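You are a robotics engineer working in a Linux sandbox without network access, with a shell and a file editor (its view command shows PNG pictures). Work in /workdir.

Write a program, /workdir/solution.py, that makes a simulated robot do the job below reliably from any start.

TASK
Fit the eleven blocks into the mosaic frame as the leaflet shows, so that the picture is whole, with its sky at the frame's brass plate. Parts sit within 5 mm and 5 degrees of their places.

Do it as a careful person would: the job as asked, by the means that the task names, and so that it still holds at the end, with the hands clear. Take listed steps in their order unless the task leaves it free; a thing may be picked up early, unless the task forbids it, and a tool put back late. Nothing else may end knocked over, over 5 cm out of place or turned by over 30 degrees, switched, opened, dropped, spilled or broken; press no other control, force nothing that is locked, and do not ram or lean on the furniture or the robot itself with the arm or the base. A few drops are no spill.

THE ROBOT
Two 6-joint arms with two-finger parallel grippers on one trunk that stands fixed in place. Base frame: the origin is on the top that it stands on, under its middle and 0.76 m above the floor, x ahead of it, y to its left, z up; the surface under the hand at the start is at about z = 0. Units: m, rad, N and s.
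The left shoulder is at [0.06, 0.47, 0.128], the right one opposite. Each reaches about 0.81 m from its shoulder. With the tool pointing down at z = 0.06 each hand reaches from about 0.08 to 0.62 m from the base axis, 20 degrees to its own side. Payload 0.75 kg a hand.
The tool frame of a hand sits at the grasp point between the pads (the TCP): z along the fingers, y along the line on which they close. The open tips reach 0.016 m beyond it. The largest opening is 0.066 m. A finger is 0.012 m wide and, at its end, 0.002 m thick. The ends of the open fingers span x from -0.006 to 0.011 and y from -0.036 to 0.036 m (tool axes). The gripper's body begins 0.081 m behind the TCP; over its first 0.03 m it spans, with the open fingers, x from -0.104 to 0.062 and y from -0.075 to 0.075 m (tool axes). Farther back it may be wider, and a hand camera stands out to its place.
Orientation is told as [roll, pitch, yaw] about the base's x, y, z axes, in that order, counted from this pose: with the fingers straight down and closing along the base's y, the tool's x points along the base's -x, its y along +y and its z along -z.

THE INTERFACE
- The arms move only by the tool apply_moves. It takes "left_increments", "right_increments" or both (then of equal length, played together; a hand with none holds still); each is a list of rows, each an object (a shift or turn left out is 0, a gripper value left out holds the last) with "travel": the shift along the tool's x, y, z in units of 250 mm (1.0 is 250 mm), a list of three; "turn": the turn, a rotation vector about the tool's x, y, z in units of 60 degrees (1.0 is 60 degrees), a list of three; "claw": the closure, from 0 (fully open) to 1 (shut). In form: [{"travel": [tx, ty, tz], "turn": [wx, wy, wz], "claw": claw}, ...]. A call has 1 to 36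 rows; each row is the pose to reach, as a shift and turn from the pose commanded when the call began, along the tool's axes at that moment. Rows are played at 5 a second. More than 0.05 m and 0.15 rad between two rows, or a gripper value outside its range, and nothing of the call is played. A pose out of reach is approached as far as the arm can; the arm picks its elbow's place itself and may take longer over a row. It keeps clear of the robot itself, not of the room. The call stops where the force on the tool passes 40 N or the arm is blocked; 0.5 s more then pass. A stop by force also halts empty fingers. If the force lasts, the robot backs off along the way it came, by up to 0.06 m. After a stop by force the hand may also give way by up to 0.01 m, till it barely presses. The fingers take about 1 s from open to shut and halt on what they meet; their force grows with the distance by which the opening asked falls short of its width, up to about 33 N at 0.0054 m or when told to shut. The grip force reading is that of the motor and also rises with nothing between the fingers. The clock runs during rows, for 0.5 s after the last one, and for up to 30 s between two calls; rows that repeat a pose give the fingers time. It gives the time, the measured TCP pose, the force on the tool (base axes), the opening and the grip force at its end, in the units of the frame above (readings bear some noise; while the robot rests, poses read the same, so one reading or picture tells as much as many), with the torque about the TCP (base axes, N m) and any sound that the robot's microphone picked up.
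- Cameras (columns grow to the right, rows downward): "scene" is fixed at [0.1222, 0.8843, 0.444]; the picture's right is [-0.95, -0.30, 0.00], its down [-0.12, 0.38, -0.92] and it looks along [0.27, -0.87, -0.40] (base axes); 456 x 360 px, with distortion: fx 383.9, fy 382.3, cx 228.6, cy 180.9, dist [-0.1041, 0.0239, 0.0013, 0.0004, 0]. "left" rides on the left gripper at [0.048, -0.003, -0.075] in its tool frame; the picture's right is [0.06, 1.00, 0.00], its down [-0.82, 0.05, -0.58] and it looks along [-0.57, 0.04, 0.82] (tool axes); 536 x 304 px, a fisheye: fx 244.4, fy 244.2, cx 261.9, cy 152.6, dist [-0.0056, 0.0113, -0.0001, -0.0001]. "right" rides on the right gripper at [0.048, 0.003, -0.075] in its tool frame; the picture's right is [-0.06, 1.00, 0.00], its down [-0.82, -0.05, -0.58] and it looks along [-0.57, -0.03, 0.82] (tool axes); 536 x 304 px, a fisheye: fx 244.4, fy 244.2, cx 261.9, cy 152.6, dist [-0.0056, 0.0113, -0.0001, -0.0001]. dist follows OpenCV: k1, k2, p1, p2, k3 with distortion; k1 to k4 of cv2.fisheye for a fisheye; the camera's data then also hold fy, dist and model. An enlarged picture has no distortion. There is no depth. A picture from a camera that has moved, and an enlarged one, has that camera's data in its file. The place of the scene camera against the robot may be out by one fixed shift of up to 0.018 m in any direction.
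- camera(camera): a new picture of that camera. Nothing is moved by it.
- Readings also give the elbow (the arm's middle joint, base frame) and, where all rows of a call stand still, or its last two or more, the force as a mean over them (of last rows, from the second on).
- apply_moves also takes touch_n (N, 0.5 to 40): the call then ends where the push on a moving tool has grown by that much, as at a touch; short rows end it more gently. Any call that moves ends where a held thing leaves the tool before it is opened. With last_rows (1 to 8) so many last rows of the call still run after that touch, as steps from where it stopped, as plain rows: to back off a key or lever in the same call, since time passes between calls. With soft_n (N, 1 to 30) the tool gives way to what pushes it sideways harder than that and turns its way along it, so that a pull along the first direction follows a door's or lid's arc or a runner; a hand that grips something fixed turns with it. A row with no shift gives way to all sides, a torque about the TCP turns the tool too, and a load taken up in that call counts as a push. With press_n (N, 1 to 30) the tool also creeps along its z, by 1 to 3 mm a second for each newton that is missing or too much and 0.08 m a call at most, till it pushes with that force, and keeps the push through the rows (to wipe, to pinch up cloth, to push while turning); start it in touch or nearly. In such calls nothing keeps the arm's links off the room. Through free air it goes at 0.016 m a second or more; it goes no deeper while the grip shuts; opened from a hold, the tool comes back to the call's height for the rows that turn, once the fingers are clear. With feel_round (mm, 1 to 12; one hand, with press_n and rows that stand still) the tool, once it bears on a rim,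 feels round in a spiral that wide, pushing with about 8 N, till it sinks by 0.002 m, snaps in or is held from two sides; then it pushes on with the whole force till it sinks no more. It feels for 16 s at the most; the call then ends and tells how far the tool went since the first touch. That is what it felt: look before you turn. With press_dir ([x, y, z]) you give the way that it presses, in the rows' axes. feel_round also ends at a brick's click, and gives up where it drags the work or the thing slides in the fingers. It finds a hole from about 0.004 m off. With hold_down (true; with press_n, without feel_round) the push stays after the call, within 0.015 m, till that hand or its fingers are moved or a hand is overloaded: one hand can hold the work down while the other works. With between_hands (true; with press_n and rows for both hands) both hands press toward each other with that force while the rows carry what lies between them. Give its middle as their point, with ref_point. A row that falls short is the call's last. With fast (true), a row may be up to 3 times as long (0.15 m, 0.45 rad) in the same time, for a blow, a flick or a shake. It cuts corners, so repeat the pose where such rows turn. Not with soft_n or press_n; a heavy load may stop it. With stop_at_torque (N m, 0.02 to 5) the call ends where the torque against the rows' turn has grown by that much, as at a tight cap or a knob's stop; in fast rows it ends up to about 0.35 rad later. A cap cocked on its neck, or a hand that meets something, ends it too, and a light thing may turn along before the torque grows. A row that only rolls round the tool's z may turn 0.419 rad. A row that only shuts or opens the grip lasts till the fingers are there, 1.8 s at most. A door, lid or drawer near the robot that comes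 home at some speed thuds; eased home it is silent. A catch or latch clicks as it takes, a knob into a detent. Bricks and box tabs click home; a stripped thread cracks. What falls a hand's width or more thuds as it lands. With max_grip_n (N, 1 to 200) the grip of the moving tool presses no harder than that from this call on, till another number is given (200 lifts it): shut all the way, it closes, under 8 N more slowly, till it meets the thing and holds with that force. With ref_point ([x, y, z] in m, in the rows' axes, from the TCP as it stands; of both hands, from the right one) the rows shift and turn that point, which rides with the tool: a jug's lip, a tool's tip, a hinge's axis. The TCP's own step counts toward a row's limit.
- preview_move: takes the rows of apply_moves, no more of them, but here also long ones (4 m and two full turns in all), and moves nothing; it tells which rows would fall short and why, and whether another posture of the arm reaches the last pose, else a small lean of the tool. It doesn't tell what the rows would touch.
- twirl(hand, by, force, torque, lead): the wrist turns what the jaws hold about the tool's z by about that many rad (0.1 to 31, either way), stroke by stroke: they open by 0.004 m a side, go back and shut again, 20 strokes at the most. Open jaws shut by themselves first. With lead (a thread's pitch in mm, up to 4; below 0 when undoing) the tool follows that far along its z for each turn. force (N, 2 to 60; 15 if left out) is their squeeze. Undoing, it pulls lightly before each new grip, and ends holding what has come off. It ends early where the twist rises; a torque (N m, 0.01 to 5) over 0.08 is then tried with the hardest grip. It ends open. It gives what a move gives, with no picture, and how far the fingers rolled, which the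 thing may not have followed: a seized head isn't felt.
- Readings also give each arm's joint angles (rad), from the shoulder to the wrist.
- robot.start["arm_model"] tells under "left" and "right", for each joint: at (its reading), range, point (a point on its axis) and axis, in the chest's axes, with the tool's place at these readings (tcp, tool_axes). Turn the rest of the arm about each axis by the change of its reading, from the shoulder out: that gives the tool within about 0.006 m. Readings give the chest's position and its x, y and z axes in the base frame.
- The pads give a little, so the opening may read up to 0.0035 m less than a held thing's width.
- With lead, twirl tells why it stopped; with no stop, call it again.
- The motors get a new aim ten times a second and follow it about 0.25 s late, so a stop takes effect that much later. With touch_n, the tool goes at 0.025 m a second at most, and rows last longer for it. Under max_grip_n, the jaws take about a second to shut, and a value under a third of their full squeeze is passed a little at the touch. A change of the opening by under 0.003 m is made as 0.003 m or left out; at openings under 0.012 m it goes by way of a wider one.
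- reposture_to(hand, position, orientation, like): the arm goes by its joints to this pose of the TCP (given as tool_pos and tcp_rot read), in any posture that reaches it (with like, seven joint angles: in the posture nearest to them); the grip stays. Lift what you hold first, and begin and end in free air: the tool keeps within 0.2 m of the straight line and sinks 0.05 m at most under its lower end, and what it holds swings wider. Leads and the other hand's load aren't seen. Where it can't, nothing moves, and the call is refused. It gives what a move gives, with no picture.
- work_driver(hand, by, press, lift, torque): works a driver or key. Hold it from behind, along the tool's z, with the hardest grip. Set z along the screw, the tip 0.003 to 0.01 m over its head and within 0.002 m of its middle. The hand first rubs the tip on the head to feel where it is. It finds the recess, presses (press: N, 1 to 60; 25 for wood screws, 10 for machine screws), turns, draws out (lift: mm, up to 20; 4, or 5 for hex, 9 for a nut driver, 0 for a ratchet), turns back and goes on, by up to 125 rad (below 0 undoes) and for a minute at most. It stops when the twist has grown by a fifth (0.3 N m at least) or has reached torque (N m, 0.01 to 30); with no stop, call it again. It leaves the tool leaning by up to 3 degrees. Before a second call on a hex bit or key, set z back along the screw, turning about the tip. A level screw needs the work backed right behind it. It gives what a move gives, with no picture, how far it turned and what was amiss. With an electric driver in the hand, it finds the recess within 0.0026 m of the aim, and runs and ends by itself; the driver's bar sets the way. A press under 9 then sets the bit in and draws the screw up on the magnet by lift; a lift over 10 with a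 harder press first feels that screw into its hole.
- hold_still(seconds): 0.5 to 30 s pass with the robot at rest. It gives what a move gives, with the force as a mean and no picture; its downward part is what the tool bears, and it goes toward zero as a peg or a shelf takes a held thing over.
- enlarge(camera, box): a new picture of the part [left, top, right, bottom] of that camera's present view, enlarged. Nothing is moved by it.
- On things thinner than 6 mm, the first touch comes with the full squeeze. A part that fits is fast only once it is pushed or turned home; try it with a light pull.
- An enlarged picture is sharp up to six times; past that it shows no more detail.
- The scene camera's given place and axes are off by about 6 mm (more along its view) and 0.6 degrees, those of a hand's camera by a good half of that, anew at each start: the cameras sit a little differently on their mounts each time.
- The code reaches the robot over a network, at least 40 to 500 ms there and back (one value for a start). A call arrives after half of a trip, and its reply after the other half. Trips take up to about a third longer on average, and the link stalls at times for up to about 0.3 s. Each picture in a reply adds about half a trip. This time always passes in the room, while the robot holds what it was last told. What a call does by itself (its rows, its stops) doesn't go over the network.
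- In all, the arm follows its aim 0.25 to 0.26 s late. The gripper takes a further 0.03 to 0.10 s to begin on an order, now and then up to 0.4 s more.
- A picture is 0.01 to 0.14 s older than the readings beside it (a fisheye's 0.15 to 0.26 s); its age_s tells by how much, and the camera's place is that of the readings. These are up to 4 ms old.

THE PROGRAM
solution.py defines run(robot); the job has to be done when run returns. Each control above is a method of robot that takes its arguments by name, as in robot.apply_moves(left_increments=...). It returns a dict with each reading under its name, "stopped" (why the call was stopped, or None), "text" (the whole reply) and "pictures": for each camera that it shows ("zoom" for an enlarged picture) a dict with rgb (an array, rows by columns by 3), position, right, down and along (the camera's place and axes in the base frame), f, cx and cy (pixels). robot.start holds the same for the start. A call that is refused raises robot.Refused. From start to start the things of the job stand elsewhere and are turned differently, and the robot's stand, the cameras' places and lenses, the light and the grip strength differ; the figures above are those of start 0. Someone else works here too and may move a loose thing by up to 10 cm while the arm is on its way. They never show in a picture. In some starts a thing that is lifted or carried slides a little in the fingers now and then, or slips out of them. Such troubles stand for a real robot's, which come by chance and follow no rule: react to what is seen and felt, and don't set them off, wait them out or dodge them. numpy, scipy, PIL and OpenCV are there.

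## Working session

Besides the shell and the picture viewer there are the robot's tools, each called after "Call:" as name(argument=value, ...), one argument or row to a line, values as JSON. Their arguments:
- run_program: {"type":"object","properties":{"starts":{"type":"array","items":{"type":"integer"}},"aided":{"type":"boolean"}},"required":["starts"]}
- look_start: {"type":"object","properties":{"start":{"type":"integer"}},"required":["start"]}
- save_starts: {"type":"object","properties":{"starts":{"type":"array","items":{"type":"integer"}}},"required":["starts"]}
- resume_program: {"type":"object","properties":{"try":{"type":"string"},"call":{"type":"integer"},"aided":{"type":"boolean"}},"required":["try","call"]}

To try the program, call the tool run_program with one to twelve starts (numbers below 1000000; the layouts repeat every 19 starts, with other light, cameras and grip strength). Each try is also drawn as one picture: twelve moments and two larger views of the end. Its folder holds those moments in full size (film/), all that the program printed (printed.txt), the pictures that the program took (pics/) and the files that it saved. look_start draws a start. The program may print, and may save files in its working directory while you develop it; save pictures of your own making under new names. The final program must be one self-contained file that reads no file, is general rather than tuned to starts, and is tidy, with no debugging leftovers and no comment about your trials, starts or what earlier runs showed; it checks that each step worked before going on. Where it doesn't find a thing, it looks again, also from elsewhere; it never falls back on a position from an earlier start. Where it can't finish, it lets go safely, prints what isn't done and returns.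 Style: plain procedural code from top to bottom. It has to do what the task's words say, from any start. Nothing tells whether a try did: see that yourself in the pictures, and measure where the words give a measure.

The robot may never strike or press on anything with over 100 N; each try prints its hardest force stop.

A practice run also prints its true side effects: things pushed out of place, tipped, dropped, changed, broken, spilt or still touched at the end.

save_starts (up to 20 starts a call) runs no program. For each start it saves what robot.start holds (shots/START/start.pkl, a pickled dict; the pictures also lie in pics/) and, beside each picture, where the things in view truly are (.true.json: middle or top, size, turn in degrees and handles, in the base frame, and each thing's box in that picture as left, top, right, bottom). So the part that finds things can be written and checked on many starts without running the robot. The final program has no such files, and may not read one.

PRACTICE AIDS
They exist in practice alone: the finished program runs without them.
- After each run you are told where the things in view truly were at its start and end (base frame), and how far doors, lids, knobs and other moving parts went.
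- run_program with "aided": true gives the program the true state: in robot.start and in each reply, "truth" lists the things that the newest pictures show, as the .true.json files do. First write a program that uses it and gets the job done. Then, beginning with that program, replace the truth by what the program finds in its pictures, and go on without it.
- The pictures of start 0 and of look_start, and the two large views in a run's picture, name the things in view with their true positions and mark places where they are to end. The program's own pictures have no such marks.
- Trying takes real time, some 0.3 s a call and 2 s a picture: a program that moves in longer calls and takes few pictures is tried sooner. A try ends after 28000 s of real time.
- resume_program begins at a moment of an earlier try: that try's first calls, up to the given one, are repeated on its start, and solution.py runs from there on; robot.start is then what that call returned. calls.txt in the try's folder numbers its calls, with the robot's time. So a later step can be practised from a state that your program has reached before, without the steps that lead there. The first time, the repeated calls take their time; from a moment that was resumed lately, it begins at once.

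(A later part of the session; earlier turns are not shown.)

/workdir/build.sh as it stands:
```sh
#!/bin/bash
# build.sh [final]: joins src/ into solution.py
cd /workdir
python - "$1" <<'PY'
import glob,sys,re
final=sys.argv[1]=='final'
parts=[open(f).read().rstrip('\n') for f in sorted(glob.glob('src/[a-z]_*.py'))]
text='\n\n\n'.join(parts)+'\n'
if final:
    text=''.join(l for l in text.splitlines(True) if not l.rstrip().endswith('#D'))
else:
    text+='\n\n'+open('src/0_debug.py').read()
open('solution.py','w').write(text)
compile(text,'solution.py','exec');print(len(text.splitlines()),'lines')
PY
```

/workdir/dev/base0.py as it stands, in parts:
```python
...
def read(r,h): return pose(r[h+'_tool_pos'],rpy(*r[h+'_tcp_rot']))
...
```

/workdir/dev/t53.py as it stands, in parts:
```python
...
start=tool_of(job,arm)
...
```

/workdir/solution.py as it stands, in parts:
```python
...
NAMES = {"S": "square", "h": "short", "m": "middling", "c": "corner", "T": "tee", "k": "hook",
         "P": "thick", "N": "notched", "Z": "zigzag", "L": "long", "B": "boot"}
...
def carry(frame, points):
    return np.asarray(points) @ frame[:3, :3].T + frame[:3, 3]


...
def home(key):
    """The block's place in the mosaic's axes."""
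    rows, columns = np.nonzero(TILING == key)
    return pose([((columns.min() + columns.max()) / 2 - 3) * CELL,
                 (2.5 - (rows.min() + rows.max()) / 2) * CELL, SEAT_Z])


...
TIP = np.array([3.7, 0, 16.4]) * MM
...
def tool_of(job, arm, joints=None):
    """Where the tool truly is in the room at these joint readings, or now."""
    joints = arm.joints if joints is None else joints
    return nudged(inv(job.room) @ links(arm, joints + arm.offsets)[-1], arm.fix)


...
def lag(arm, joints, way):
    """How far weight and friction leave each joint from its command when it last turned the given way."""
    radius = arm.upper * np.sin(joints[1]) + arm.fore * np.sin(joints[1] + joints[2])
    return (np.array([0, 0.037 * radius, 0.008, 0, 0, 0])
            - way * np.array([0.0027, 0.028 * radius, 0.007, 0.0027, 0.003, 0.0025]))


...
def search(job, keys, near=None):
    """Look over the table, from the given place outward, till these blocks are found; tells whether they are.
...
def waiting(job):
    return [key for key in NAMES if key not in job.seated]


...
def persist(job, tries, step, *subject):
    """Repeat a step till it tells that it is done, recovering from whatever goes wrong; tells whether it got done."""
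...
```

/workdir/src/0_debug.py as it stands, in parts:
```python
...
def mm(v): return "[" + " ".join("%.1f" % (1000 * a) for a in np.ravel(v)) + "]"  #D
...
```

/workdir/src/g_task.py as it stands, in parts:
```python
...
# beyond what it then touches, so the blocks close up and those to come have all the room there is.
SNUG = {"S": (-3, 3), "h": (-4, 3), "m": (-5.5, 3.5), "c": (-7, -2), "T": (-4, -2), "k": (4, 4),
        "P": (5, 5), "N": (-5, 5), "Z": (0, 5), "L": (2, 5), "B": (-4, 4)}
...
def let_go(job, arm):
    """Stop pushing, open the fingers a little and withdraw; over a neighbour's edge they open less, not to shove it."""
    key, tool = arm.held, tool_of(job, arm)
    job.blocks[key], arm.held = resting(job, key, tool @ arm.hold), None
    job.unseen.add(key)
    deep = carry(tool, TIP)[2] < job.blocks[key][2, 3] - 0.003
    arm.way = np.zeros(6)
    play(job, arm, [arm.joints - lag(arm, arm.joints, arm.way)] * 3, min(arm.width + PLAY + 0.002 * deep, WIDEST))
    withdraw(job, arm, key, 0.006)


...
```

```bash
cd /workdir && mkdir -p bak/054 && cp src/*.py bak/054/ && cat > dev/h_drift.py <<'EOF'


import inspect as _inspect
_play, _insert, _waiting = play, insert, waiting
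WATCH = [None]
def play(job, arm, commands, opening=None, **limits):
    _play(job, arm, commands, opening, **limits)
    if WATCH[0]:
        reply = job.reply
        t = {x["name"]: x for x in job.robot.camera(camera=arm.name).get("truth", [])}
        if "mosaic frame" not in t: t.update({x["name"]: x for x in job.robot.camera(camera="scene").get("truth", [])})
        f0 = {x["name"]: x for x in job.robot.start["truth"]}["mosaic frame"]
        f, b = t.get("mosaic frame"), t.get(NAMES[WATCH[0]] + " mosaic block")
        names = [s.function for s in _inspect.stack()[1:5]]
        with open("drift.txt", "a") as out:
            print(WATCH[0], job.calls, "<".join(n for n in names if n not in ("follow", "take_on", "move_on", "advance")), "frame", f and mm(np.subtract(f["centre"], f0["centre"])), f and f["yaw"],
                  "block", b and mm(np.subtract(b["centre"], f0["centre"]) - (job.mosaic @ home(WATCH[0]))[:3, 3] * [1, 1, 0] - [0, 0, 0.01]), b and (b["yaw"], b["tilt"]),
                  "tip", mm(carry(tool_of(job, arm), TIP)), "w %.1f" % (1000 * arm.width), "F", reply.get(arm.name + "_wrist_force"), file=out)
_pass_rim = pass_rim
def pass_rim(job, arm, *a):
    WATCH[0] = arm.held
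    return _pass_rim(job, arm, *a)
def insert(job, arm):
    try:
        _insert(job, arm)
    finally:
        WATCH[0] = None
def assemble(job):
    persist(job, 2, stand_by) and persist(job, 4, calibrate)
    persist(job, 2, search, list("ShmcTkP"))
    for _ in range(4):
        persist(job, 30, advance, waiting(job)[0])
    return False
EOF
./build.sh && cat dev/h_drift.py >> solution.py && python3 -c "compile(open('solution.py').read(),'s','exec')" && grep -n "job.reply\b" src/*.py | head
```

```text
2230 lines
src/0_debug.py:5:    with open("say.txt", "a") as out: print("%d %.0fs" % (job.calls, job.reply["t"]), *words, file=out)  #D
src/0_debug.py:8:    job.log, job.calls, job.reply, robot = [], 0, job.robot.start, job.robot  #D
src/d_arm.py:123:    job.reply = reply  #D
src/g_task.py:87:    say(job, "  pressed", mm(gap(tool @ pose(TIP), tool_of(job, arm) @ pose(TIP))), job.reply[arm.name + "_wrist_force"])  #D
src/g_task.py:89:    say(job, "  dragged", mm(move.shift), mm(gap(tool @ pose(TIP), tool_of(job, arm) @ pose(TIP))), job.reply[arm.name + "_wrist_force"])  #D
```

Call:
run_program(
  starts=[464,497,509,1015,1022,1018],
  aided=true,
)

```text
start 464: the program ran to its end; ended at 264 s after 228 calls; force stops 0; side effects: none; picture: runs/056_start464/film.png
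truly, at the start (base frame, m): square mosaic block middle [0.239, -0.463, 0.017], turned 147.0 degrees; short mosaic block middle [0.387, -0.437, 0.019], turned 156.0 degrees; middling mosaic block middle [0.358, -0.32, 0.019], turned 92.0 degrees; corner mosaic block middle [0.197, -0.318, 0.019], turned 139.0 degrees; hook mosaic block middle [0.242, -0.235, 0.019], turned -89.0 degrees; tee mosaic block middle [0.358, 0.135, 0.019], turned 89.0 degrees; notched mosaic block middle [0.223, 0.234, 0.019], turned 16.0 degrees; thick mosaic block middle [0.358, -0.235, 0.019], turned 91.0 degrees; long mosaic block middle [0.269, 0.375, 0.016], turned 84.0 degrees; zigzag mosaic block middle [0.242, 0.135, 0.019], turned -92.0 degrees; boot mosaic block middle [0.363, 0.271, 0.019], turned 124.0 degrees; mosaic leaflet middle [0.505, 0.13, 0.143], turned -90.0 degrees; drying box door middle [0.451, -0.276, 0.127], turned to 0.0 degrees (shut 0.0, open 110.0); mosaic frame middle [0.3, -0.05, 0.021], turned -90.0 degrees; mosaic work board middle [0.3, -0.05, 0.008], turned -90.0 degrees; drying box knob middle [0.444, -0.454, 0.08], turned to -35.0 degrees (shut -35.0, open 35.0)
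truly, at the end (base frame, m): square mosaic block middle [0.358, 0.024, 0.031], turned -90.0 degrees; short mosaic block middle [0.358, -0.018, 0.031], turned -90.0 degrees; middling mosaic block middle [0.344, -0.045, 0.031], turned -90.0 degrees; corner mosaic block middle [0.358, -0.086, 0.031], turned -90.0 degrees; hook mosaic block middle [0.243, -0.233, 0.019], turned -89.0 degrees; tee mosaic block middle [0.359, 0.137, 0.019], turned 89.0 degrees; notched mosaic block middle [0.223, 0.236, 0.019], turned 16.0 degrees; thick mosaic block middle [0.337, -0.212, 0.019], turned 90.0 degrees; long mosaic block middle [0.269, 0.377, 0.016], turned 84.0 degrees; zigzag mosaic block middle [0.243, 0.137, 0.019], turned -92.0 degrees; boot mosaic block middle [0.363, 0.273, 0.019], turned 124.0 degrees; paint cup middle [0.37, 0.4, 0.03], turned -90.0 degrees; drying box knob middle [0.444, -0.454, 0.08], turned to -35.0 degrees (shut -35.0, open 35.0); drying box door middle [0.451, -0.276, 0.127], turned to 0.0 degrees (shut 0.0, open 110.0); glue bowl middle [0.37, 0.515, 0.021], turned -90.0 degrees; bead jar lid middle [0.52, 0.41, 0.087], turned -90.0 degrees
truly, parts that move: drying box door turns from 0 (shut) to 110 (open) degrees: 0 at the start, 0 to 0 on the way, 0 at the end; drying box knob turns from -35 (shut) to 35 (open) degrees: -35 at the start, -35 to -35 on the way, -35 at the end
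Setback: the right arm was stopped: stopped in row 5 (right hand): the held thing left the tool; the commanded pose is now the measured one.
Not done: the picture was not seen whole. Blocks not in place: tee, hook, thick, notched, zigzag, long, boot. Last trouble: the right arm was stopped: stopped in row 5 (right hand): the held thing left the tool; the commanded pose is now the measured one.
184 END Shmc worst 2.4 mm 0.4 deg

start 497: the program ran to its end; ended at 350 s after 264 calls; force stops 0; side effects: none; picture: runs/056_start497/film.png
truly, at the start (base frame, m): square mosaic block middle [0.248, -0.389, 0.019], turned -140.0 degrees; short mosaic block middle [0.401, -0.366, 0.019], turned 142.0 degrees; middling mosaic block middle [0.408, -0.27, 0.019], turned 92.0 degrees; corner mosaic block middle [0.213, -0.285, 0.015], turned 176.0 degrees; hook mosaic block middle [0.272, -0.192, 0.019], turned 31.0 degrees; tee mosaic block middle [0.439, 0.179, 0.019], turned -1.0 degrees; notched mosaic block middle [0.292, 0.273, 0.019], turned -88.0 degrees; thick mosaic block middle [0.466, -0.178, 0.019], turned -178.0 degrees; long mosaic block middle [0.299, 0.403, 0.019], turned -30.0 degrees; zigzag mosaic block middle [0.292, 0.185, 0.019], turned -92.0 degrees; boot mosaic block middle [0.408, 0.273, 0.019], turned 90.0 degrees; mosaic leaflet middle [0.555, 0.18, 0.143], turned -90.0 degrees; mosaic frame middle [0.35, 0.0, 0.021], turned -90.0 degrees; mosaic work board middle [0.35, 0.0, 0.008], turned -90.0 degrees; drying box door middle [0.501, -0.226, 0.127], turned to -0.0 degrees (shut 0.0, open 110.0); paint cup middle [0.42, 0.45, 0.03], turned -90.0 degrees
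truly, at the end (base frame, m): square mosaic block middle [0.408, 0.074, 0.031], turned -90.0 degrees; short mosaic block middle [0.408, 0.033, 0.031], turned -90.0 degrees; middling mosaic block middle [0.394, 0.006, 0.031], turned -90.0 degrees; corner mosaic block middle [0.406, -0.038, 0.031], turned -88.0 degrees; hook mosaic block middle [0.273, -0.19, 0.019], turned 31.0 degrees; tee mosaic block middle [0.44, 0.182, 0.019], turned -1.0 degrees; notched mosaic block middle [0.292, 0.275, 0.019], turned -88.0 degrees; thick mosaic block middle [0.467, -0.175, 0.019], turned -178.0 degrees; long mosaic block middle [0.299, 0.405, 0.019], turned -29.0 degrees; zigzag mosaic block middle [0.293, 0.187, 0.019], turned -92.0 degrees; boot mosaic block middle [0.409, 0.275, 0.019], turned 90.0 degrees; paint cup middle [0.42, 0.45, 0.03], turned -90.0 degrees; drying box plug middle [0.42, -0.598, 0.16], turned -180.0 degrees; drying box knob middle [0.494, -0.404, 0.08], turned to -35.0 degrees (shut -35.0, open 35.0); drying box door middle [0.501, -0.226, 0.127], turned to -0.0 degrees (shut 0.0, open 110.0); glue bowl middle [0.42, 0.565, 0.021], turned -90.0 degrees
truly, parts that move: drying box door turns from 0 (shut) to 110 (open) degrees: -0 at the start, -0 to -0 on the way, -0 at the end; drying box knob turns from -35 (shut) to 35 (open) degrees: -35 at the start, -35 to -35 on the way, -35 at the end
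Not done: the picture was not seen whole. Blocks not in place: tee, hook, thick, notched, zigzag, long, boot. Last trouble: none.
220 END Shmc worst 2.2 mm 2.4 deg

start 509: the program ran to its end; ended at 382 s after 241 calls; force stops 0; side effects: none; picture: runs/056_start509/film.png
truly, at the start (base frame, m): square mosaic block middle [0.242, -0.541, 0.01], turned 180.0 degrees; short mosaic block middle [0.467, -0.431, 0.019], turned -88.0 degrees; middling mosaic block middle [0.408, -0.37, 0.019], turned 92.0 degrees; corner mosaic block middle [0.246, -0.396, 0.019], turned -112.0 degrees; hook mosaic block middle [0.292, -0.285, 0.019], turned -89.0 degrees; tee mosaic block middle [0.408, 0.085, 0.019], turned 89.0 degrees; notched mosaic block middle [0.292, 0.173, 0.019], turned -88.0 degrees; thick mosaic block middle [0.408, -0.285, 0.019], turned 91.0 degrees; long mosaic block middle [0.296, 0.272, 0.019], turned 81.0 degrees; zigzag mosaic block middle [0.271, 0.07, 0.019], turned 118.0 degrees; boot mosaic block middle [0.408, 0.173, 0.019], turned 90.0 degrees; mosaic frame middle [0.35, -0.1, 0.021], turned -90.0 degrees; mosaic work board middle [0.35, -0.1, 0.008], turned -90.0 degrees; mosaic leaflet middle [0.555, 0.08, 0.143], turned -90.0 degrees; drying box door middle [0.501, -0.326, 0.127], turned to -0.0 degrees (shut 0.0, open 110.0); paint cup middle [0.42, 0.35, 0.03], turned -90.0 degrees
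truly, at the end (base frame, m): square mosaic block middle [0.409, -0.027, 0.031], turned -90.0 degrees; short mosaic block middle [0.409, -0.068, 0.031], turned -90.0 degrees; middling mosaic block middle [0.395, -0.095, 0.031], turned -90.0 degrees; corner mosaic block middle [0.408, -0.137, 0.031], turned -90.0 degrees; hook mosaic block middle [0.294, -0.283, 0.019], turned -89.0 degrees; tee mosaic block middle [0.409, 0.087, 0.019], turned 89.0 degrees; notched mosaic block middle [0.293, 0.175, 0.019], turned -88.0 degrees; thick mosaic block middle [0.41, -0.283, 0.019], turned 91.0 degrees; long mosaic block middle [0.297, 0.274, 0.019], turned 81.0 degrees; zigzag mosaic block middle [0.272, 0.072, 0.019], turned 119.0 degrees; boot mosaic block middle [0.409, 0.175, 0.019], turned 90.0 degrees; drying box door middle [0.501, -0.326, 0.127], turned to -0.0 degrees (shut 0.0, open 110.0); paint cup middle [0.42, 0.35, 0.03], turned -90.0 degrees; glue bowl middle [0.42, 0.465, 0.021], turned -90.0 degrees; drying box knob middle [0.494, -0.504, 0.08], turned to -35.0 degrees (shut -35.0, open 35.0); bead jar lid middle [0.57, 0.36, 0.087], turned -90.0 degrees
truly, parts that move: drying box door turns from 0 (shut) to 110 (open) degrees: -0 at the start, -0 to -0 on the way, -0 at the end; drying box knob turns from -35 (shut) to 35 (open) degrees: -35 at the start, -35 to -35 on the way, -35 at the end
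Setback: the middling block is not where it was.
Not done: the picture was not seen whole. Blocks not in place: tee, hook, thick, notched, zigzag, long, boot. Last trouble: the middling block is not where it was.
201 END Shmc worst 2.7 mm 0.3 deg

start 1015: the program ran to its end; ended at 266 s after 203 calls; force stops 0; side effects: none; picture: runs/056_start1015/film.png
truly, at the start (base frame, m): square mosaic block middle [0.239, -0.463, 0.017], turned 147.0 degrees; short mosaic block middle [0.387, -0.437, 0.019], turned 156.0 degrees; middling mosaic block middle [0.358, -0.32, 0.019], turned 92.0 degrees; corner mosaic block middle [0.197, -0.318, 0.019], turned 139.0 degrees; hook mosaic block middle [0.242, -0.235, 0.019], turned -89.0 degrees; tee mosaic block middle [0.358, 0.135, 0.019], turned 89.0 degrees; notched mosaic block middle [0.223, 0.234, 0.019], turned 16.0 degrees; thick mosaic block middle [0.358, -0.235, 0.019], turned 91.0 degrees; long mosaic block middle [0.269, 0.375, 0.016], turned 84.0 degrees; zigzag mosaic block middle [0.242, 0.135, 0.019], turned -92.0 degrees; boot mosaic block middle [0.363, 0.271, 0.019], turned 124.0 degrees; drying box door middle [0.451, -0.276, 0.127], turned to 0.0 degrees (shut 0.0, open 110.0); mosaic leaflet middle [0.505, 0.13, 0.143], turned -90.0 degrees; mosaic frame middle [0.3, -0.05, 0.021], turned -90.0 degrees; mosaic work board middle [0.3, -0.05, 0.008], turned -90.0 degrees; press screw middle [0.67, 0.119, 0.203], turned to 0.0 degrees (shut 0.0, open 1620.0)
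truly, at the end (base frame, m): square mosaic block middle [0.359, 0.024, 0.031], turned -90.0 degrees; short mosaic block middle [0.359, -0.017, 0.031], turned -90.0 degrees; middling mosaic block middle [0.345, -0.044, 0.031], turned -90.0 degrees; corner mosaic block middle [0.357, -0.086, 0.031], turned -90.0 degrees; hook mosaic block middle [0.243, -0.233, 0.019], turned -89.0 degrees; tee mosaic block middle [0.359, 0.137, 0.019], turned 89.0 degrees; notched mosaic block middle [0.224, 0.236, 0.019], turned 16.0 degrees; thick mosaic block middle [0.359, -0.233, 0.019], turned 91.0 degrees; long mosaic block middle [0.27, 0.377, 0.016], turned 84.0 degrees; zigzag mosaic block middle [0.243, 0.137, 0.019], turned -92.0 degrees; boot mosaic block middle [0.364, 0.273, 0.019], turned 124.0 degrees; paint cup middle [0.37, 0.4, 0.03], turned -90.0 degrees; drying box knob middle [0.444, -0.454, 0.08], turned to -35.0 degrees (shut -35.0, open 35.0); drying box door middle [0.451, -0.276, 0.127], turned to 0.0 degrees (shut 0.0, open 110.0); glue bowl middle [0.37, 0.515, 0.021], turned -90.0 degrees; bead jar lid middle [0.52, 0.41, 0.087], turned -90.0 degrees
truly, parts that move: drying box door turns from 0 (shut) to 110 (open) degrees: 0 at the start, 0 to 0 on the way, 0 at the end; press screw turns from 0 (shut) to 1620 (open) degrees: 0 at the start, 0 to 0 on the way, 0 at the end; drying box knob turns from -35 (shut) to 35 (open) degrees: -35 at the start, -35 to -35 on the way, -35 at the end
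Not done: the picture was not seen whole. Blocks not in place: tee, hook, thick, notched, zigzag, long, boot. Last trouble: none.
163 END Shmc worst 2.3 mm 0.3 deg

start 1022: the program ran to its end; ended at 363 s after 229 calls; force stops 0; side effects: none; picture: runs/056_start1022/film.png
truly, at the start (base frame, m): square mosaic block middle [0.242, -0.541, 0.01], turned 180.0 degrees; short mosaic block middle [0.467, -0.431, 0.019], turned -88.0 degrees; middling mosaic block middle [0.408, -0.37, 0.019], turned 92.0 degrees; corner mosaic block middle [0.246, -0.396, 0.019], turned -112.0 degrees; hook mosaic block middle [0.292, -0.285, 0.019], turned -89.0 degrees; tee mosaic block middle [0.408, 0.085, 0.019], turned 89.0 degrees; notched mosaic block middle [0.292, 0.173, 0.019], turned -88.0 degrees; thick mosaic block middle [0.408, -0.285, 0.019], turned 91.0 degrees; long mosaic block middle [0.296, 0.272, 0.019], turned 81.0 degrees; zigzag mosaic block middle [0.271, 0.07, 0.019], turned 118.0 degrees; boot mosaic block middle [0.408, 0.173, 0.019], turned 90.0 degrees; mosaic frame middle [0.35, -0.1, 0.021], turned -90.0 degrees; mosaic work board middle [0.35, -0.1, 0.008], turned -90.0 degrees; drying box door middle [0.501, -0.326, 0.127], turned to -0.0 degrees (shut 0.0, open 110.0); mosaic leaflet middle [0.555, 0.08, 0.143], turned -90.0 degrees; paint cup middle [0.42, 0.35, 0.03], turned -90.0 degrees
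truly, at the end (base frame, m): square mosaic block middle [0.408, -0.028, 0.031], turned -90.0 degrees; short mosaic block middle [0.408, -0.069, 0.031], turned -90.0 degrees; middling mosaic block middle [0.394, -0.096, 0.031], turned -90.0 degrees; corner mosaic block middle [0.408, -0.137, 0.031], turned -90.0 degrees; hook mosaic block middle [0.293, -0.284, 0.019], turned -89.0 degrees; tee mosaic block middle [0.409, 0.086, 0.019], turned 89.0 degrees; notched mosaic block middle [0.293, 0.174, 0.019], turned -88.0 degrees; thick mosaic block middle [0.409, -0.284, 0.019], turned 91.0 degrees; long mosaic block middle [0.297, 0.273, 0.019], turned 81.0 degrees; zigzag mosaic block middle [0.272, 0.071, 0.019], turned 119.0 degrees; boot mosaic block middle [0.409, 0.174, 0.019], turned 90.0 degrees; drying box door middle [0.501, -0.326, 0.127], turned to -0.0 degrees (shut 0.0, open 110.0); paint cup middle [0.42, 0.35, 0.03], turned -90.0 degrees; glue bowl middle [0.42, 0.465, 0.021], turned -90.0 degrees; drying box knob middle [0.494, -0.504, 0.08], turned to -35.0 degrees (shut -35.0, open 35.0); bead jar lid middle [0.57, 0.36, 0.087], turned -90.0 degrees
truly, parts that move: drying box door turns from 0 (shut) to 110 (open) degrees: -0 at the start, -0 to -0 on the way, -0 at the end; drying box knob turns from -35 (shut) to 35 (open) degrees: -35 at the start, -35 to -35 on the way, -35 at the end
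Not done: the picture was not seen whole. Blocks not in place: tee, hook, thick, notched, zigzag, long, boot. Last trouble: none.
186 END Shmc worst 2.6 mm 0.4 deg

start 1018: the program ran to its end; ended at 337 s after 233 calls; force stops 0; side effects: none; picture: runs/056_start1018/film.png
truly, at the start (base frame, m): square mosaic block middle [0.233, -0.481, 0.015], turned -42.0 degrees; short mosaic block middle [0.345, -0.404, 0.019], turned 97.0 degrees; middling mosaic block middle [0.358, -0.32, 0.019], turned 92.0 degrees; corner mosaic block middle [0.24, -0.32, 0.019], turned -2.0 degrees; hook mosaic block middle [0.19, -0.233, 0.019], turned -178.0 degrees; tee mosaic block middle [0.358, 0.135, 0.019], turned 89.0 degrees; notched mosaic block middle [0.242, 0.223, 0.019], turned -88.0 degrees; thick mosaic block middle [0.358, -0.235, 0.019], turned 91.0 degrees; long mosaic block middle [0.32, 0.302, 0.019], turned 180.0 degrees; zigzag mosaic block middle [0.242, 0.135, 0.019], turned -92.0 degrees; boot mosaic block middle [0.358, 0.223, 0.019], turned 90.0 degrees; drying box door middle [0.451, -0.276, 0.127], turned to 0.0 degrees (shut 0.0, open 110.0); mosaic leaflet middle [0.505, 0.13, 0.143], turned -90.0 degrees; drying box knob middle [0.444, -0.454, 0.08], turned to -35.0 degrees (shut -35.0, open 35.0); mosaic frame middle [0.3, -0.05, 0.021], turned -90.0 degrees; mosaic work board middle [0.3, -0.05, 0.008], turned -90.0 degrees
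truly, at the end (base frame, m): square mosaic block middle [0.358, 0.023, 0.031], turned -90.0 degrees; short mosaic block middle [0.358, -0.018, 0.031], turned -90.0 degrees; middling mosaic block middle [0.344, -0.046, 0.031], turned -90.0 degrees; corner mosaic block middle [0.357, -0.087, 0.031], turned -90.0 degrees; hook mosaic block middle [0.191, -0.232, 0.019], turned -178.0 degrees; tee mosaic block middle [0.359, 0.137, 0.019], turned 89.0 degrees; notched mosaic block middle [0.243, 0.224, 0.019], turned -88.0 degrees; thick mosaic block middle [0.359, -0.234, 0.019], turned 91.0 degrees; long mosaic block middle [0.321, 0.303, 0.019], turned -180.0 degrees; zigzag mosaic block middle [0.243, 0.136, 0.019], turned -92.0 degrees; boot mosaic block middle [0.359, 0.225, 0.019], turned 90.0 degrees; paint cup middle [0.37, 0.4, 0.03], turned -90.0 degrees; drying box knob middle [0.444, -0.454, 0.08], turned to -35.0 degrees (shut -35.0, open 35.0); drying box door middle [0.451, -0.276, 0.127], turned to 0.0 degrees (shut 0.0, open 110.0); glue bowl middle [0.37, 0.515, 0.021], turned -90.0 degrees; drying box plug middle [0.37, -0.648, 0.16], turned 180.0 degrees
truly, parts that move: drying box door turns from 0 (shut) to 110 (open) degrees: 0 at the start, 0 to 0 on the way, 0 at the end; drying box knob turns from -35 (shut) to 35 (open) degrees: -35 at the start, -35 to -35 on the way, -35 at the end
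Not done: the picture was not seen whole. Blocks not in place: tee, hook, thick, notched, zigzag, long, boot. Last trouble: none.
191 END Shmc worst 2.0 mm 0.2 deg
```

```bash
cd /workdir && cp bak/final_054.py solution.py && for s in 1015 497; do echo == $s; sed 's/\.0\b//g; s/<insert.*frame \[/ frame [/' runs/056_start$s/drift.txt | cut -c1-190; done
```

```text
== 1015
S 57 inch<sink<pass_rim<pass_rim frame [0 0 0] -90 block [-4 -3 6] (-90, 3) tip [52.3 66.6 39.3] w 54.1 F [-2.8, -5.3, 1]
S 58 inch<sink<pass_rim<pass_rim frame [0 0 0] -90 block [-4 -3 2] (-91, 3) tip [52.5 66.8 35] w 54.1 F [-2.9, -7.4, 1.2]
S 60 inch<settle frame [1 1 0] -90 block [1 1 2] (-90, 1) tip [58.3 71.3 34.9] w 54.1 F [-3.4, -5.9, 2.7]
S 61 inch<settle frame [1 1 0] -90 block [1 1 1] (-90, 1) tip [58.3 71.3 34.8] w 54.1 F [-3.6, -5.2, 2.4]
S 62 inch<settle frame [1 1 0] -90 block [1 1 1] (-90, 1) tip [58.3 71.3 34.6] w 54.1 F [-3.3, -4.7, 2.1]
S 63 let_go frame [1 1 0] -90 block [1 1 -0] (-90, 0) tip [58.7 72 34.8] w 62 F [1.5, 1.7, -1]
S 64 inch<withdraw<let_go frame [1 1 0] -90 block [1 1 -0] (-90, 0) tip [58.9 71.7 46] w 62 F [6.2, 13.7, -2.2]
S 65 straight<withdraw<let_go frame [1 1 0] -90 block [1 1 -0] (-90, 0) tip [58.1 72.1 57.9] w 62 F [-6, -13.9, -0.9]
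S 66 straight<withdraw<let_go frame [1 1 0] -90 block [1 1 -0] (-90, 0) tip [52.6 72.7 77.8] w 66 F [2, 5.5, -3.7]
h 87 inch<settle<sink<pass_rim frame [1 1 0] -90 block [-0 -2 14] (-89, 4) tip [55.1 18.4 50.2] w 54.1 F [2, 1.3, 2.7]
h 88 inch<settle<sink<pass_rim frame [1 1 0] -90 block [-2 0 13] (-89, 4) tip [53.3 19.9 50.2] w 54.1 F [2, 1.6, 1.8]
h 89 inch<sink<pass_rim<pass_rim frame [1 1 0] -90 block [-2 -2 9] (-90, 5) tip [53 18.4 45.6] w 54.1 F [-0.4, -0.9, 2.1]
h 90 inch<sink<pass_rim<pass_rim frame [1 1 0] -90 block [-3 -2 4] (-90, 5) tip [52.1 18.1 40.2] w 54.1 F [-3, -3.3, 1.3]
h 92 inch<settle frame [1 1 0] -90 block [1 2 2] (-90, 4) tip [56.8 22.5 39.2] w 54.1 F [-4.9, -8.1, 7.6]
h 93 inch<settle frame [1 1 0] -90 block [1 2 1] (-90, 3) tip [56.8 22.5 37.3] w 54.1 F [-2, -5.2, 3.5]
h 94 inch<settle frame [1 1 0] -90 block [1 2 1] (-90, 3) tip [56.8 22.5 37.3] w 54.1 F [-3.3, -6.1, 3.7]
h 95 let_go frame [1 1 0] -90 block [1 2 -0] (-90, 0) tip [57.7 22.8 37.7] w 62 F [2.4, 2.1, -1.1]
h 96 inch<withdraw<let_go frame [1 1 0] -90 block [1 2 -0] (-90, 0) tip [56.3 20.8 45.1] w 62 F [1.2, 1.9, -5.7]
h 97 straight<withdraw<let_go frame [1 1 0] -90 block [1 2 -0] (-90, 0) tip [57.5 21.9 59.9] w 62 F [-0.3, 0.5, -5.6]
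h 98 straight<withdraw<let_go frame [1 1 0] -90 block [1 2 -0] (-90, 0) tip [56.6 8.5 74.4] w 66 F [7, 8, -2.2]
m 120 inch<sink<pass_rim<pass_rim frame [1 1 0] -90 block [-2 -0 9] (-90, 2) tip [39.4 -1.2 41.1] w 26.2 F [-1.4, -2.9, 2]
m 122 inch<settle frame [1 1 0] -90 block [2 2 9] (-90, 1) tip [42.7 1 40.8] w 26.2 F [-4.2, -5.7, 4.1]
m 123 inch<settle frame [1 1 0] -90 block [2 2 9] (-90, 1) tip [42.7 1.1 40.7] w 26.2 F [-3.2, -4.1, 4.9]
m 124 inch<settle frame [1 1 0] -90 block [2 2 9] (-90, 1) tip [42.8 1.2 40.5] w 26.2 F [-2.7, -4.6, 6.2]
m 125 let_go frame [2 3 0] -90 block [2 3 -0] (-89, 0) tip [44.8 0.4 40.4] w 31.7 F [4.3, 3.3, -0.4]
m 126 inch<withdraw<let_go frame [2 3 0] -90 block [2 3 -0] (-89, 0) tip [44 0.4 52.1] w 32.1 F [5.2, 7.3, -3]
m 127 straight<withdraw<let_go frame [2 3 0] -90 block [2 3 -0] (-89, 0) tip [44.6 1.1 64.7] w 32.1 F [1.1, 1.2, -4.5]
m 128 straight<withdraw<let_go frame [2 3 0] -90 block [2 3 -0] (-89, 0) tip [43.7 -0.3 85.2] w 66 F [1.5, 2, -5.3]
c 149 inch<settle<sink<pass_rim frame [2 3 0] -90 block [1 2 15] (-90, 0) tip [54.5 -36.1 47.8] w 54.3 F [-0.1, 0.4, 0.9]
c 150 inch<settle<sink<pass_rim frame [2 3 0] -90 block [-0 2 15] (-90, 0) tip [53.7 -36.7 47.6] w 54.3 F [-2.2, -3.5, 0]
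c 151 inch<sink<pass_rim<pass_rim frame [2 3 0] -90 block [-1 0 9] (-90, 1) tip [52.9 -37.9 41.3] w 54.3 F [-4.4, -6.9, 0.1]
c 152 inch<sink<pass_rim<pass_rim frame [2 3 0] -90 block [-1 0 4] (-90, 1) tip [53 -38.3 36.3] w 54.3 F [-1.9, -1.8, 1.2]
c 153 inch<sink<pass_rim<pass_rim frame [2 3 0] -90 block [-2 0 1] (-90, 2) tip [51.6 -38.4 33.9] w 54.3 F [0, 1.1, 3.7]
c 155 inch<settle frame [2 3 0] -90 block [1 7 -0] (-90, 1) tip [54.6 -31.7 33.2] w 54.3 F [6.3, 8.2, -0.6]
c 156 inch<settle frame [2 3 0] -90 block [1 7 1] (-90, 1) tip [54.7 -31.7 33.3] w 54.3 F [7.4, 6.7, -1.7]
c 157 inch<settle frame [2 3 0] -90 block [1 7 1] (-90, 1) tip [55.2 -31.8 33.4] w 54.3 F [4.7, 2.9, -2.6]
c 158 let_go frame [2 3 0] -90 block [1 6 -0] (-90, 0) tip [53.9 -31.3 33.2] w 62.3 F [-1.7, -2.2, -2]
c 159 inch<withdraw<let_go frame [2 3 0] -90 block [1 6 -0] (-90, 0) tip [54.4 -31.2 44.6] w 62.3 F [5.3, 8.8, -3.2]
c 160 straight<withdraw<let_go frame [2 3 0] -90 block [1 6 -0] (-90, 0) tip [54.1 -31.5 56.5] w 62.3 F [1.4, 1.1, -5.2]
c 161 straight<withdraw<let_go frame [2 3 0] -90 block [1 6 -0] (-90, 0) tip [53.9 -31.2 78.3] w 66 F [0.1, 1.1, -6.6]
== 497
S 80 inch<settle<sink<pass_rim frame [0 0 0] -90 block [-3 -3 17] (-89, 2) tip [53.6 53 51.9] w 54.1 F [-9.4, -10.4, -1.6]
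S 81 inch<sink<pass_rim<pass_rim frame [0 0 0] -90 block [-1 -2 16] (-89, 2) tip [54.9 53.8 51.2] w 54.1 F [0.2, 1, 2.6]
S 82 inch<sink<pass_rim<pass_rim frame [0 0 0] -90 block [-2 -3 12] (-89, 2) tip [54.4 52.9 47.1] w 54.1 F [3.9, 3, 2.1]
S 83 inch<sink<pass_rim<pass_rim frame [0 0 0] -90 block [-5 -4 4] (-89, 3) tip [52 51.7 39.1] w 54.1 F [-7.5, -8.6, 0.1]
S 84 inch<sink<pass_rim<pass_rim frame [0 0 0] -90 block [-4 -4 2] (-89, 3) tip [52.4 52.3 36.8] w 54.1 F [-3.9, -4.9, 4.2]
S 86 inch<settle frame [1 0 0] -90 block [1 1 1] (-90, 1) tip [57.8 57.1 36.2] w 54.1 F [-7.8, -8.3, 3]
S 87 inch<settle frame [1 1 0] -90 block [1 2 1] (-90, 1) tip [57.8 57.2 35] w 54.1 F [3.9, 1.9, 6.5]
S 88 inch<settle frame [1 1 0] -90 block [2 2 1] (-90, 1) tip [57.8 57.2 35.1] w 54.1 F [2.9, 1.4, 6.2]
S 89 let_go frame [1 1 0] -90 block [1 1 -0] (-90, 0) tip [58.1 57.7 35.2] w 62.1 F [0.6, 0.5, -0.5]
S 90 inch<withdraw<let_go frame [1 1 0] -90 block [1 1 -0] (-90, 0) tip [57.6 56.8 43.4] w 62.1 F [6.8, 7.7, -3.4]
S 91 straight<withdraw<let_go frame [1 1 0] -90 block [1 1 -0] (-90, 0) tip [57.8 57.6 57.2] w 62.1 F [0.3, 0.9, -4.8]
S 92 straight<withdraw<let_go frame [1 1 0] -90 block [1 1 -0] (-90, 0) tip [58.6 48.7 74.5] w 66 F [11.1, 13.6, -1.6]
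h 117 inch<settle<sink<pass_rim frame [1 1 0] -90 block [-3 -1 14] (-89, 1) tip [52.3 34.2 48.7] w 54 F [-8.4, -8.5, -0.8]
h 118 inch<sink<pass_rim<pass_rim frame [1 1 0] -90 block [-2 -0 10] (-90, 1) tip [53.5 34.6 44.6] w 54 F [-1.3, -1.2, 3.1]
h 119 inch<sink<pass_rim<pass_rim frame [1 1 0] -90 block [-3 -2 4] (-90, 2) tip [52 33.2 38.6] w 54 F [-5.1, -6.5, 0.3]
h 120 inch<sink<pass_rim<pass_rim frame [1 1 0] -90 block [-3 -2 2] (-90, 2) tip [52.7 33.6 36.8] w 54 F [0.5, 0.6, 2.5]
h 122 inch<settle frame [1 1 0] -90 block [1 2 1] (-90, 1) tip [56.8 37.3 35.3] w 54 F [-1.3, -3.3, 5.9]
h 123 inch<settle frame [1 1 0] -90 block [1 2 -0] (-90, 1) tip [56.8 37.4 35.1] w 54 F [-0.1, -1.8, 5.9]
h 124 inch<settle frame [1 1 0] -90 block [1 2 -0] (-90, 1) tip [56.8 37.4 35.2] w 54 F [-2.4, -4.9, 4]
h 125 let_go frame [1 1 0] -90 block [1 2 -0] (-90, 0) tip [58.5 37.1 35.4] w 62 F [0.7, 0.9, -0.3]
h 126 inch<withdraw<let_go frame [1 1 0] -90 block [1 2 -0] (-90, 0) tip [57.2 36.2 43.6] w 62 F [4.6, 5.3, -3.8]
h 127 straight<withdraw<let_go frame [1 1 0] -90 block [1 2 -0] (-90, 0) tip [59 36.8 55.8] w 62 F [0.9, 2.1, -4.2]
h 128 straight<withdraw<let_go frame [1 1 0] -90 block [1 2 -0] (-90, 0) tip [58.4 27.2 74.9] w 66 F [10.3, 12.1, -1]
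m 175 inch<settle<sink<pass_rim frame [1 1 0] -90 block [-2 2 13] (-90, 1) tip [17.8 0.8 47.9] w 26 F [1.2, 0.2, 1]
m 176 inch<settle<sink<pass_rim frame [1 1 0] -90 block [-3 -0 11] (-90, 1) tip [16.8 -1.1 45.7] w 26 F [-2.7, -6.1, 0.9]
m 177 inch<sink<pass_rim<pass_rim frame [1 1 0] -90 block [-3 -1 6] (-90, 2) tip [16.8 -0.9 41.8] w 26 F [-2.3, -3.5, 1.8]
m 178 inch<sink<pass_rim<pass_rim frame [1 1 0] -90 block [-3 -1 2] (-90, 2) tip [16.4 -2.4 37] w 26 F [-0.3, 0.1, 2.2]
m 180 inch<settle frame [1 1 0] -90 block [1 4 1] (-90, 1) tip [21.3 3.2 35.6] w 26 F [-5.2, -8.3, 6]
m 181 inch<settle frame [1 1 0] -90 block [2 4 -0] (-90, 1) tip [21.5 3.1 34.7] w 26 F [-2.2, 0.5, 6.3]
m 182 inch<settle frame [1 1 0] -90 block [2 4 -0] (-90, 1) tip [21.5 3.1 34.5] w 26 F [-5.5, -5.4, 4.8]
m 183 let_go frame [1 1 0] -90 block [1 3 -0] (-90, 0) tip [21.5 3 34.5] w 34 F [-0.9, -1.7, -0.7]
m 184 inch<withdraw<let_go frame [1 1 0] -90 block [1 3 -0] (-90, 0) tip [21 2.6 46] w 34 F [8.8, 14.8, -1.1]
m 185 straight<withdraw<let_go frame [1 1 0] -90 block [1 3 -0] (-90, 0) tip [20.6 3.2 57.6] w 34 F [-6.8, -12.6, -0.6]
m 186 straight<withdraw<let_go frame [1 1 0] -90 block [1 3 -0] (-90, 0) tip [15.3 3.9 76.7] w 66 F [0.9, 2.4, -4.2]
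c 207 inch<settle<sink<pass_rim frame [1 1 0] -90 block [-2 1 16] (-90, 0) tip [46.3 -41.7 48.6] w 54.2 F [1, 1.3, 1.2]
c 208 inch<sink<pass_rim<pass_rim frame [1 1 0] -90 block [-2 0 12] (-90, 0) tip [45.9 -42.6 45.4] w 54.2 F [-0.7, -0.8, 2.7]
c 209 inch<sink<pass_rim<pass_rim frame [1 1 0] -90 block [-2 0 9] (-90, 1) tip [45.6 -43 41.8] w 54.2 F [-2.1, -2.4, 1.3]
c 211 inch<settle frame [1 1 0] -90 block [1 3 10] (-90, 1) tip [48.9 -40.7 42.3] w 54.1 F [-4.6, -8, 2.2]
c 212 inch<settle frame [1 1 0] -90 block [2 3 9] (-90, 1) tip [49.2 -40.7 42.2] w 54.1 F [-5.3, -10.5, 2.1]
c 213 inch<settle frame [1 1 0] -90 block [2 3 9] (-90, 1) tip [49.3 -40.7 42.1] w 54.1 F [-4.8, -9.7, 1.3]
c 214 let_go frame [2 3 0] -90 block [0 4 -0] (-88, 0) tip [51.1 -41.9 41.2] w 60.1 F [4.5, 7, 1]
c 215 inch<withdraw<let_go frame [2 3 0] -90 block [0 4 -0] (-88, 0) tip [49.7 -43.6 49.9] w 60.1 F [2.9, 3.2, -4.6]
c 216 straight<withdraw<let_go frame [2 3 0] -90 block [0 4 -0] (-88, 0) tip [50.9 -41.3 65.4] w 60.1 F [0.9, 1.4, -4.5]
c 217 straight<withdraw<let_go frame [2 3 0] -90 block [0 4 -0] (-88, 0) tip [43.6 -42.1 84.6] w 66 F [2.2, 2.1, -5.1]
```

```bash
cd /workdir && python3 - <<'EOF'
p='src/g_task.py';s=open(p).read()
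old="""    arm.way = np.zeros(6)
    play(job, arm, [arm.joints - lag(arm, arm.joints, arm.way)] * 3, min("""
new="""    arm.way = -0.7 * arm.way
    play(job, arm, [arm.joints - lag(arm, arm.joints, arm.way)] * 3, min("""
assert s.count(old)==1;s=s.replace(old,new)
old='''{"S": (-3, 3), "h": (-4, 3), "m": (-5.5, 3.5), "c": (-7, -2),'''
new='''{"S": (-1.5, 1.5), "h": (-3, 2), "m": (-4.5, 2), "c": (-6, -2),'''
assert s.count(old)==1;s=s.replace(old,new)
open(p,'w').write(s)
EOF
cat > dev/t80.py <<'EOF'
import glob,re,sys
import numpy as np
for r in sys.argv[1:]:
  for d in sorted(glob.glob('/workdir/runs/%s_*'%r)):
    last=np.zeros(2);out=[];end={}
    for l in open(d+'/drift.txt'):
        m=re.search(r'frame \[(.*?)\] \S+ block \[(.*?)\]',l)
        if not m: continue
        f=np.array(m.group(1).split(),float)[:2];b=np.array(m.group(2).split(),float)[:2];w=l.split()
        if np.abs(f-last).max()>.5: out.append('%s:%s(%.0f,%.0f)'%(w[0],w[2][:11],*(f-last)))
        last=f;end[w[0]]=b-f
    print(d[-13:],'total',last,*out,'| seated',*['%s(%.0f,%.0f)'%(k,*v) for k,v in end.items()])
EOF
python3 dev/t80.py 056; ./build.sh && cat dev/h_drift.py >> solution.py
```

```text
056_start1015 total [2. 3.] S:inch<settle(1,1) m:let_go<inse(1,2) | seated S(0,0) h(0,1) m(0,0) c(-1,3)
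056_start1018 total [1. 2.] S:inch<settle(0,1) h:inch<settle(1,0) m:let_go<inse(0,1) | seated S(1,0) h(0,1) m(1,-2) c(0,3)
056_start1022 total [1. 1.] S:inch<settle(0,1) h:inch<settle(1,0) | seated S(1,0) h(0,1) m(0,0) c(1,4)
/056_start464 total [2. 3.] S:inch<settle(1,0) S:inch<settle(0,1) m:let_go<inse(1,2) | seated S(0,0) h(0,1) m(0,-1) c(0,3)
/056_start497 total [2. 3.] S:inch<settle(1,0) S:inch<settle(0,1) c:let_go<inse(1,2) | seated S(0,0) h(0,1) m(0,2) c(-2,1)
/056_start509 total [2. 2.] S:inch<settle(1,0) S:inch<settle(0,1) m:let_go<inse(1,1) | seated S(0,0) h(0,1) m(1,0) c(0,3)
2230 lines
```

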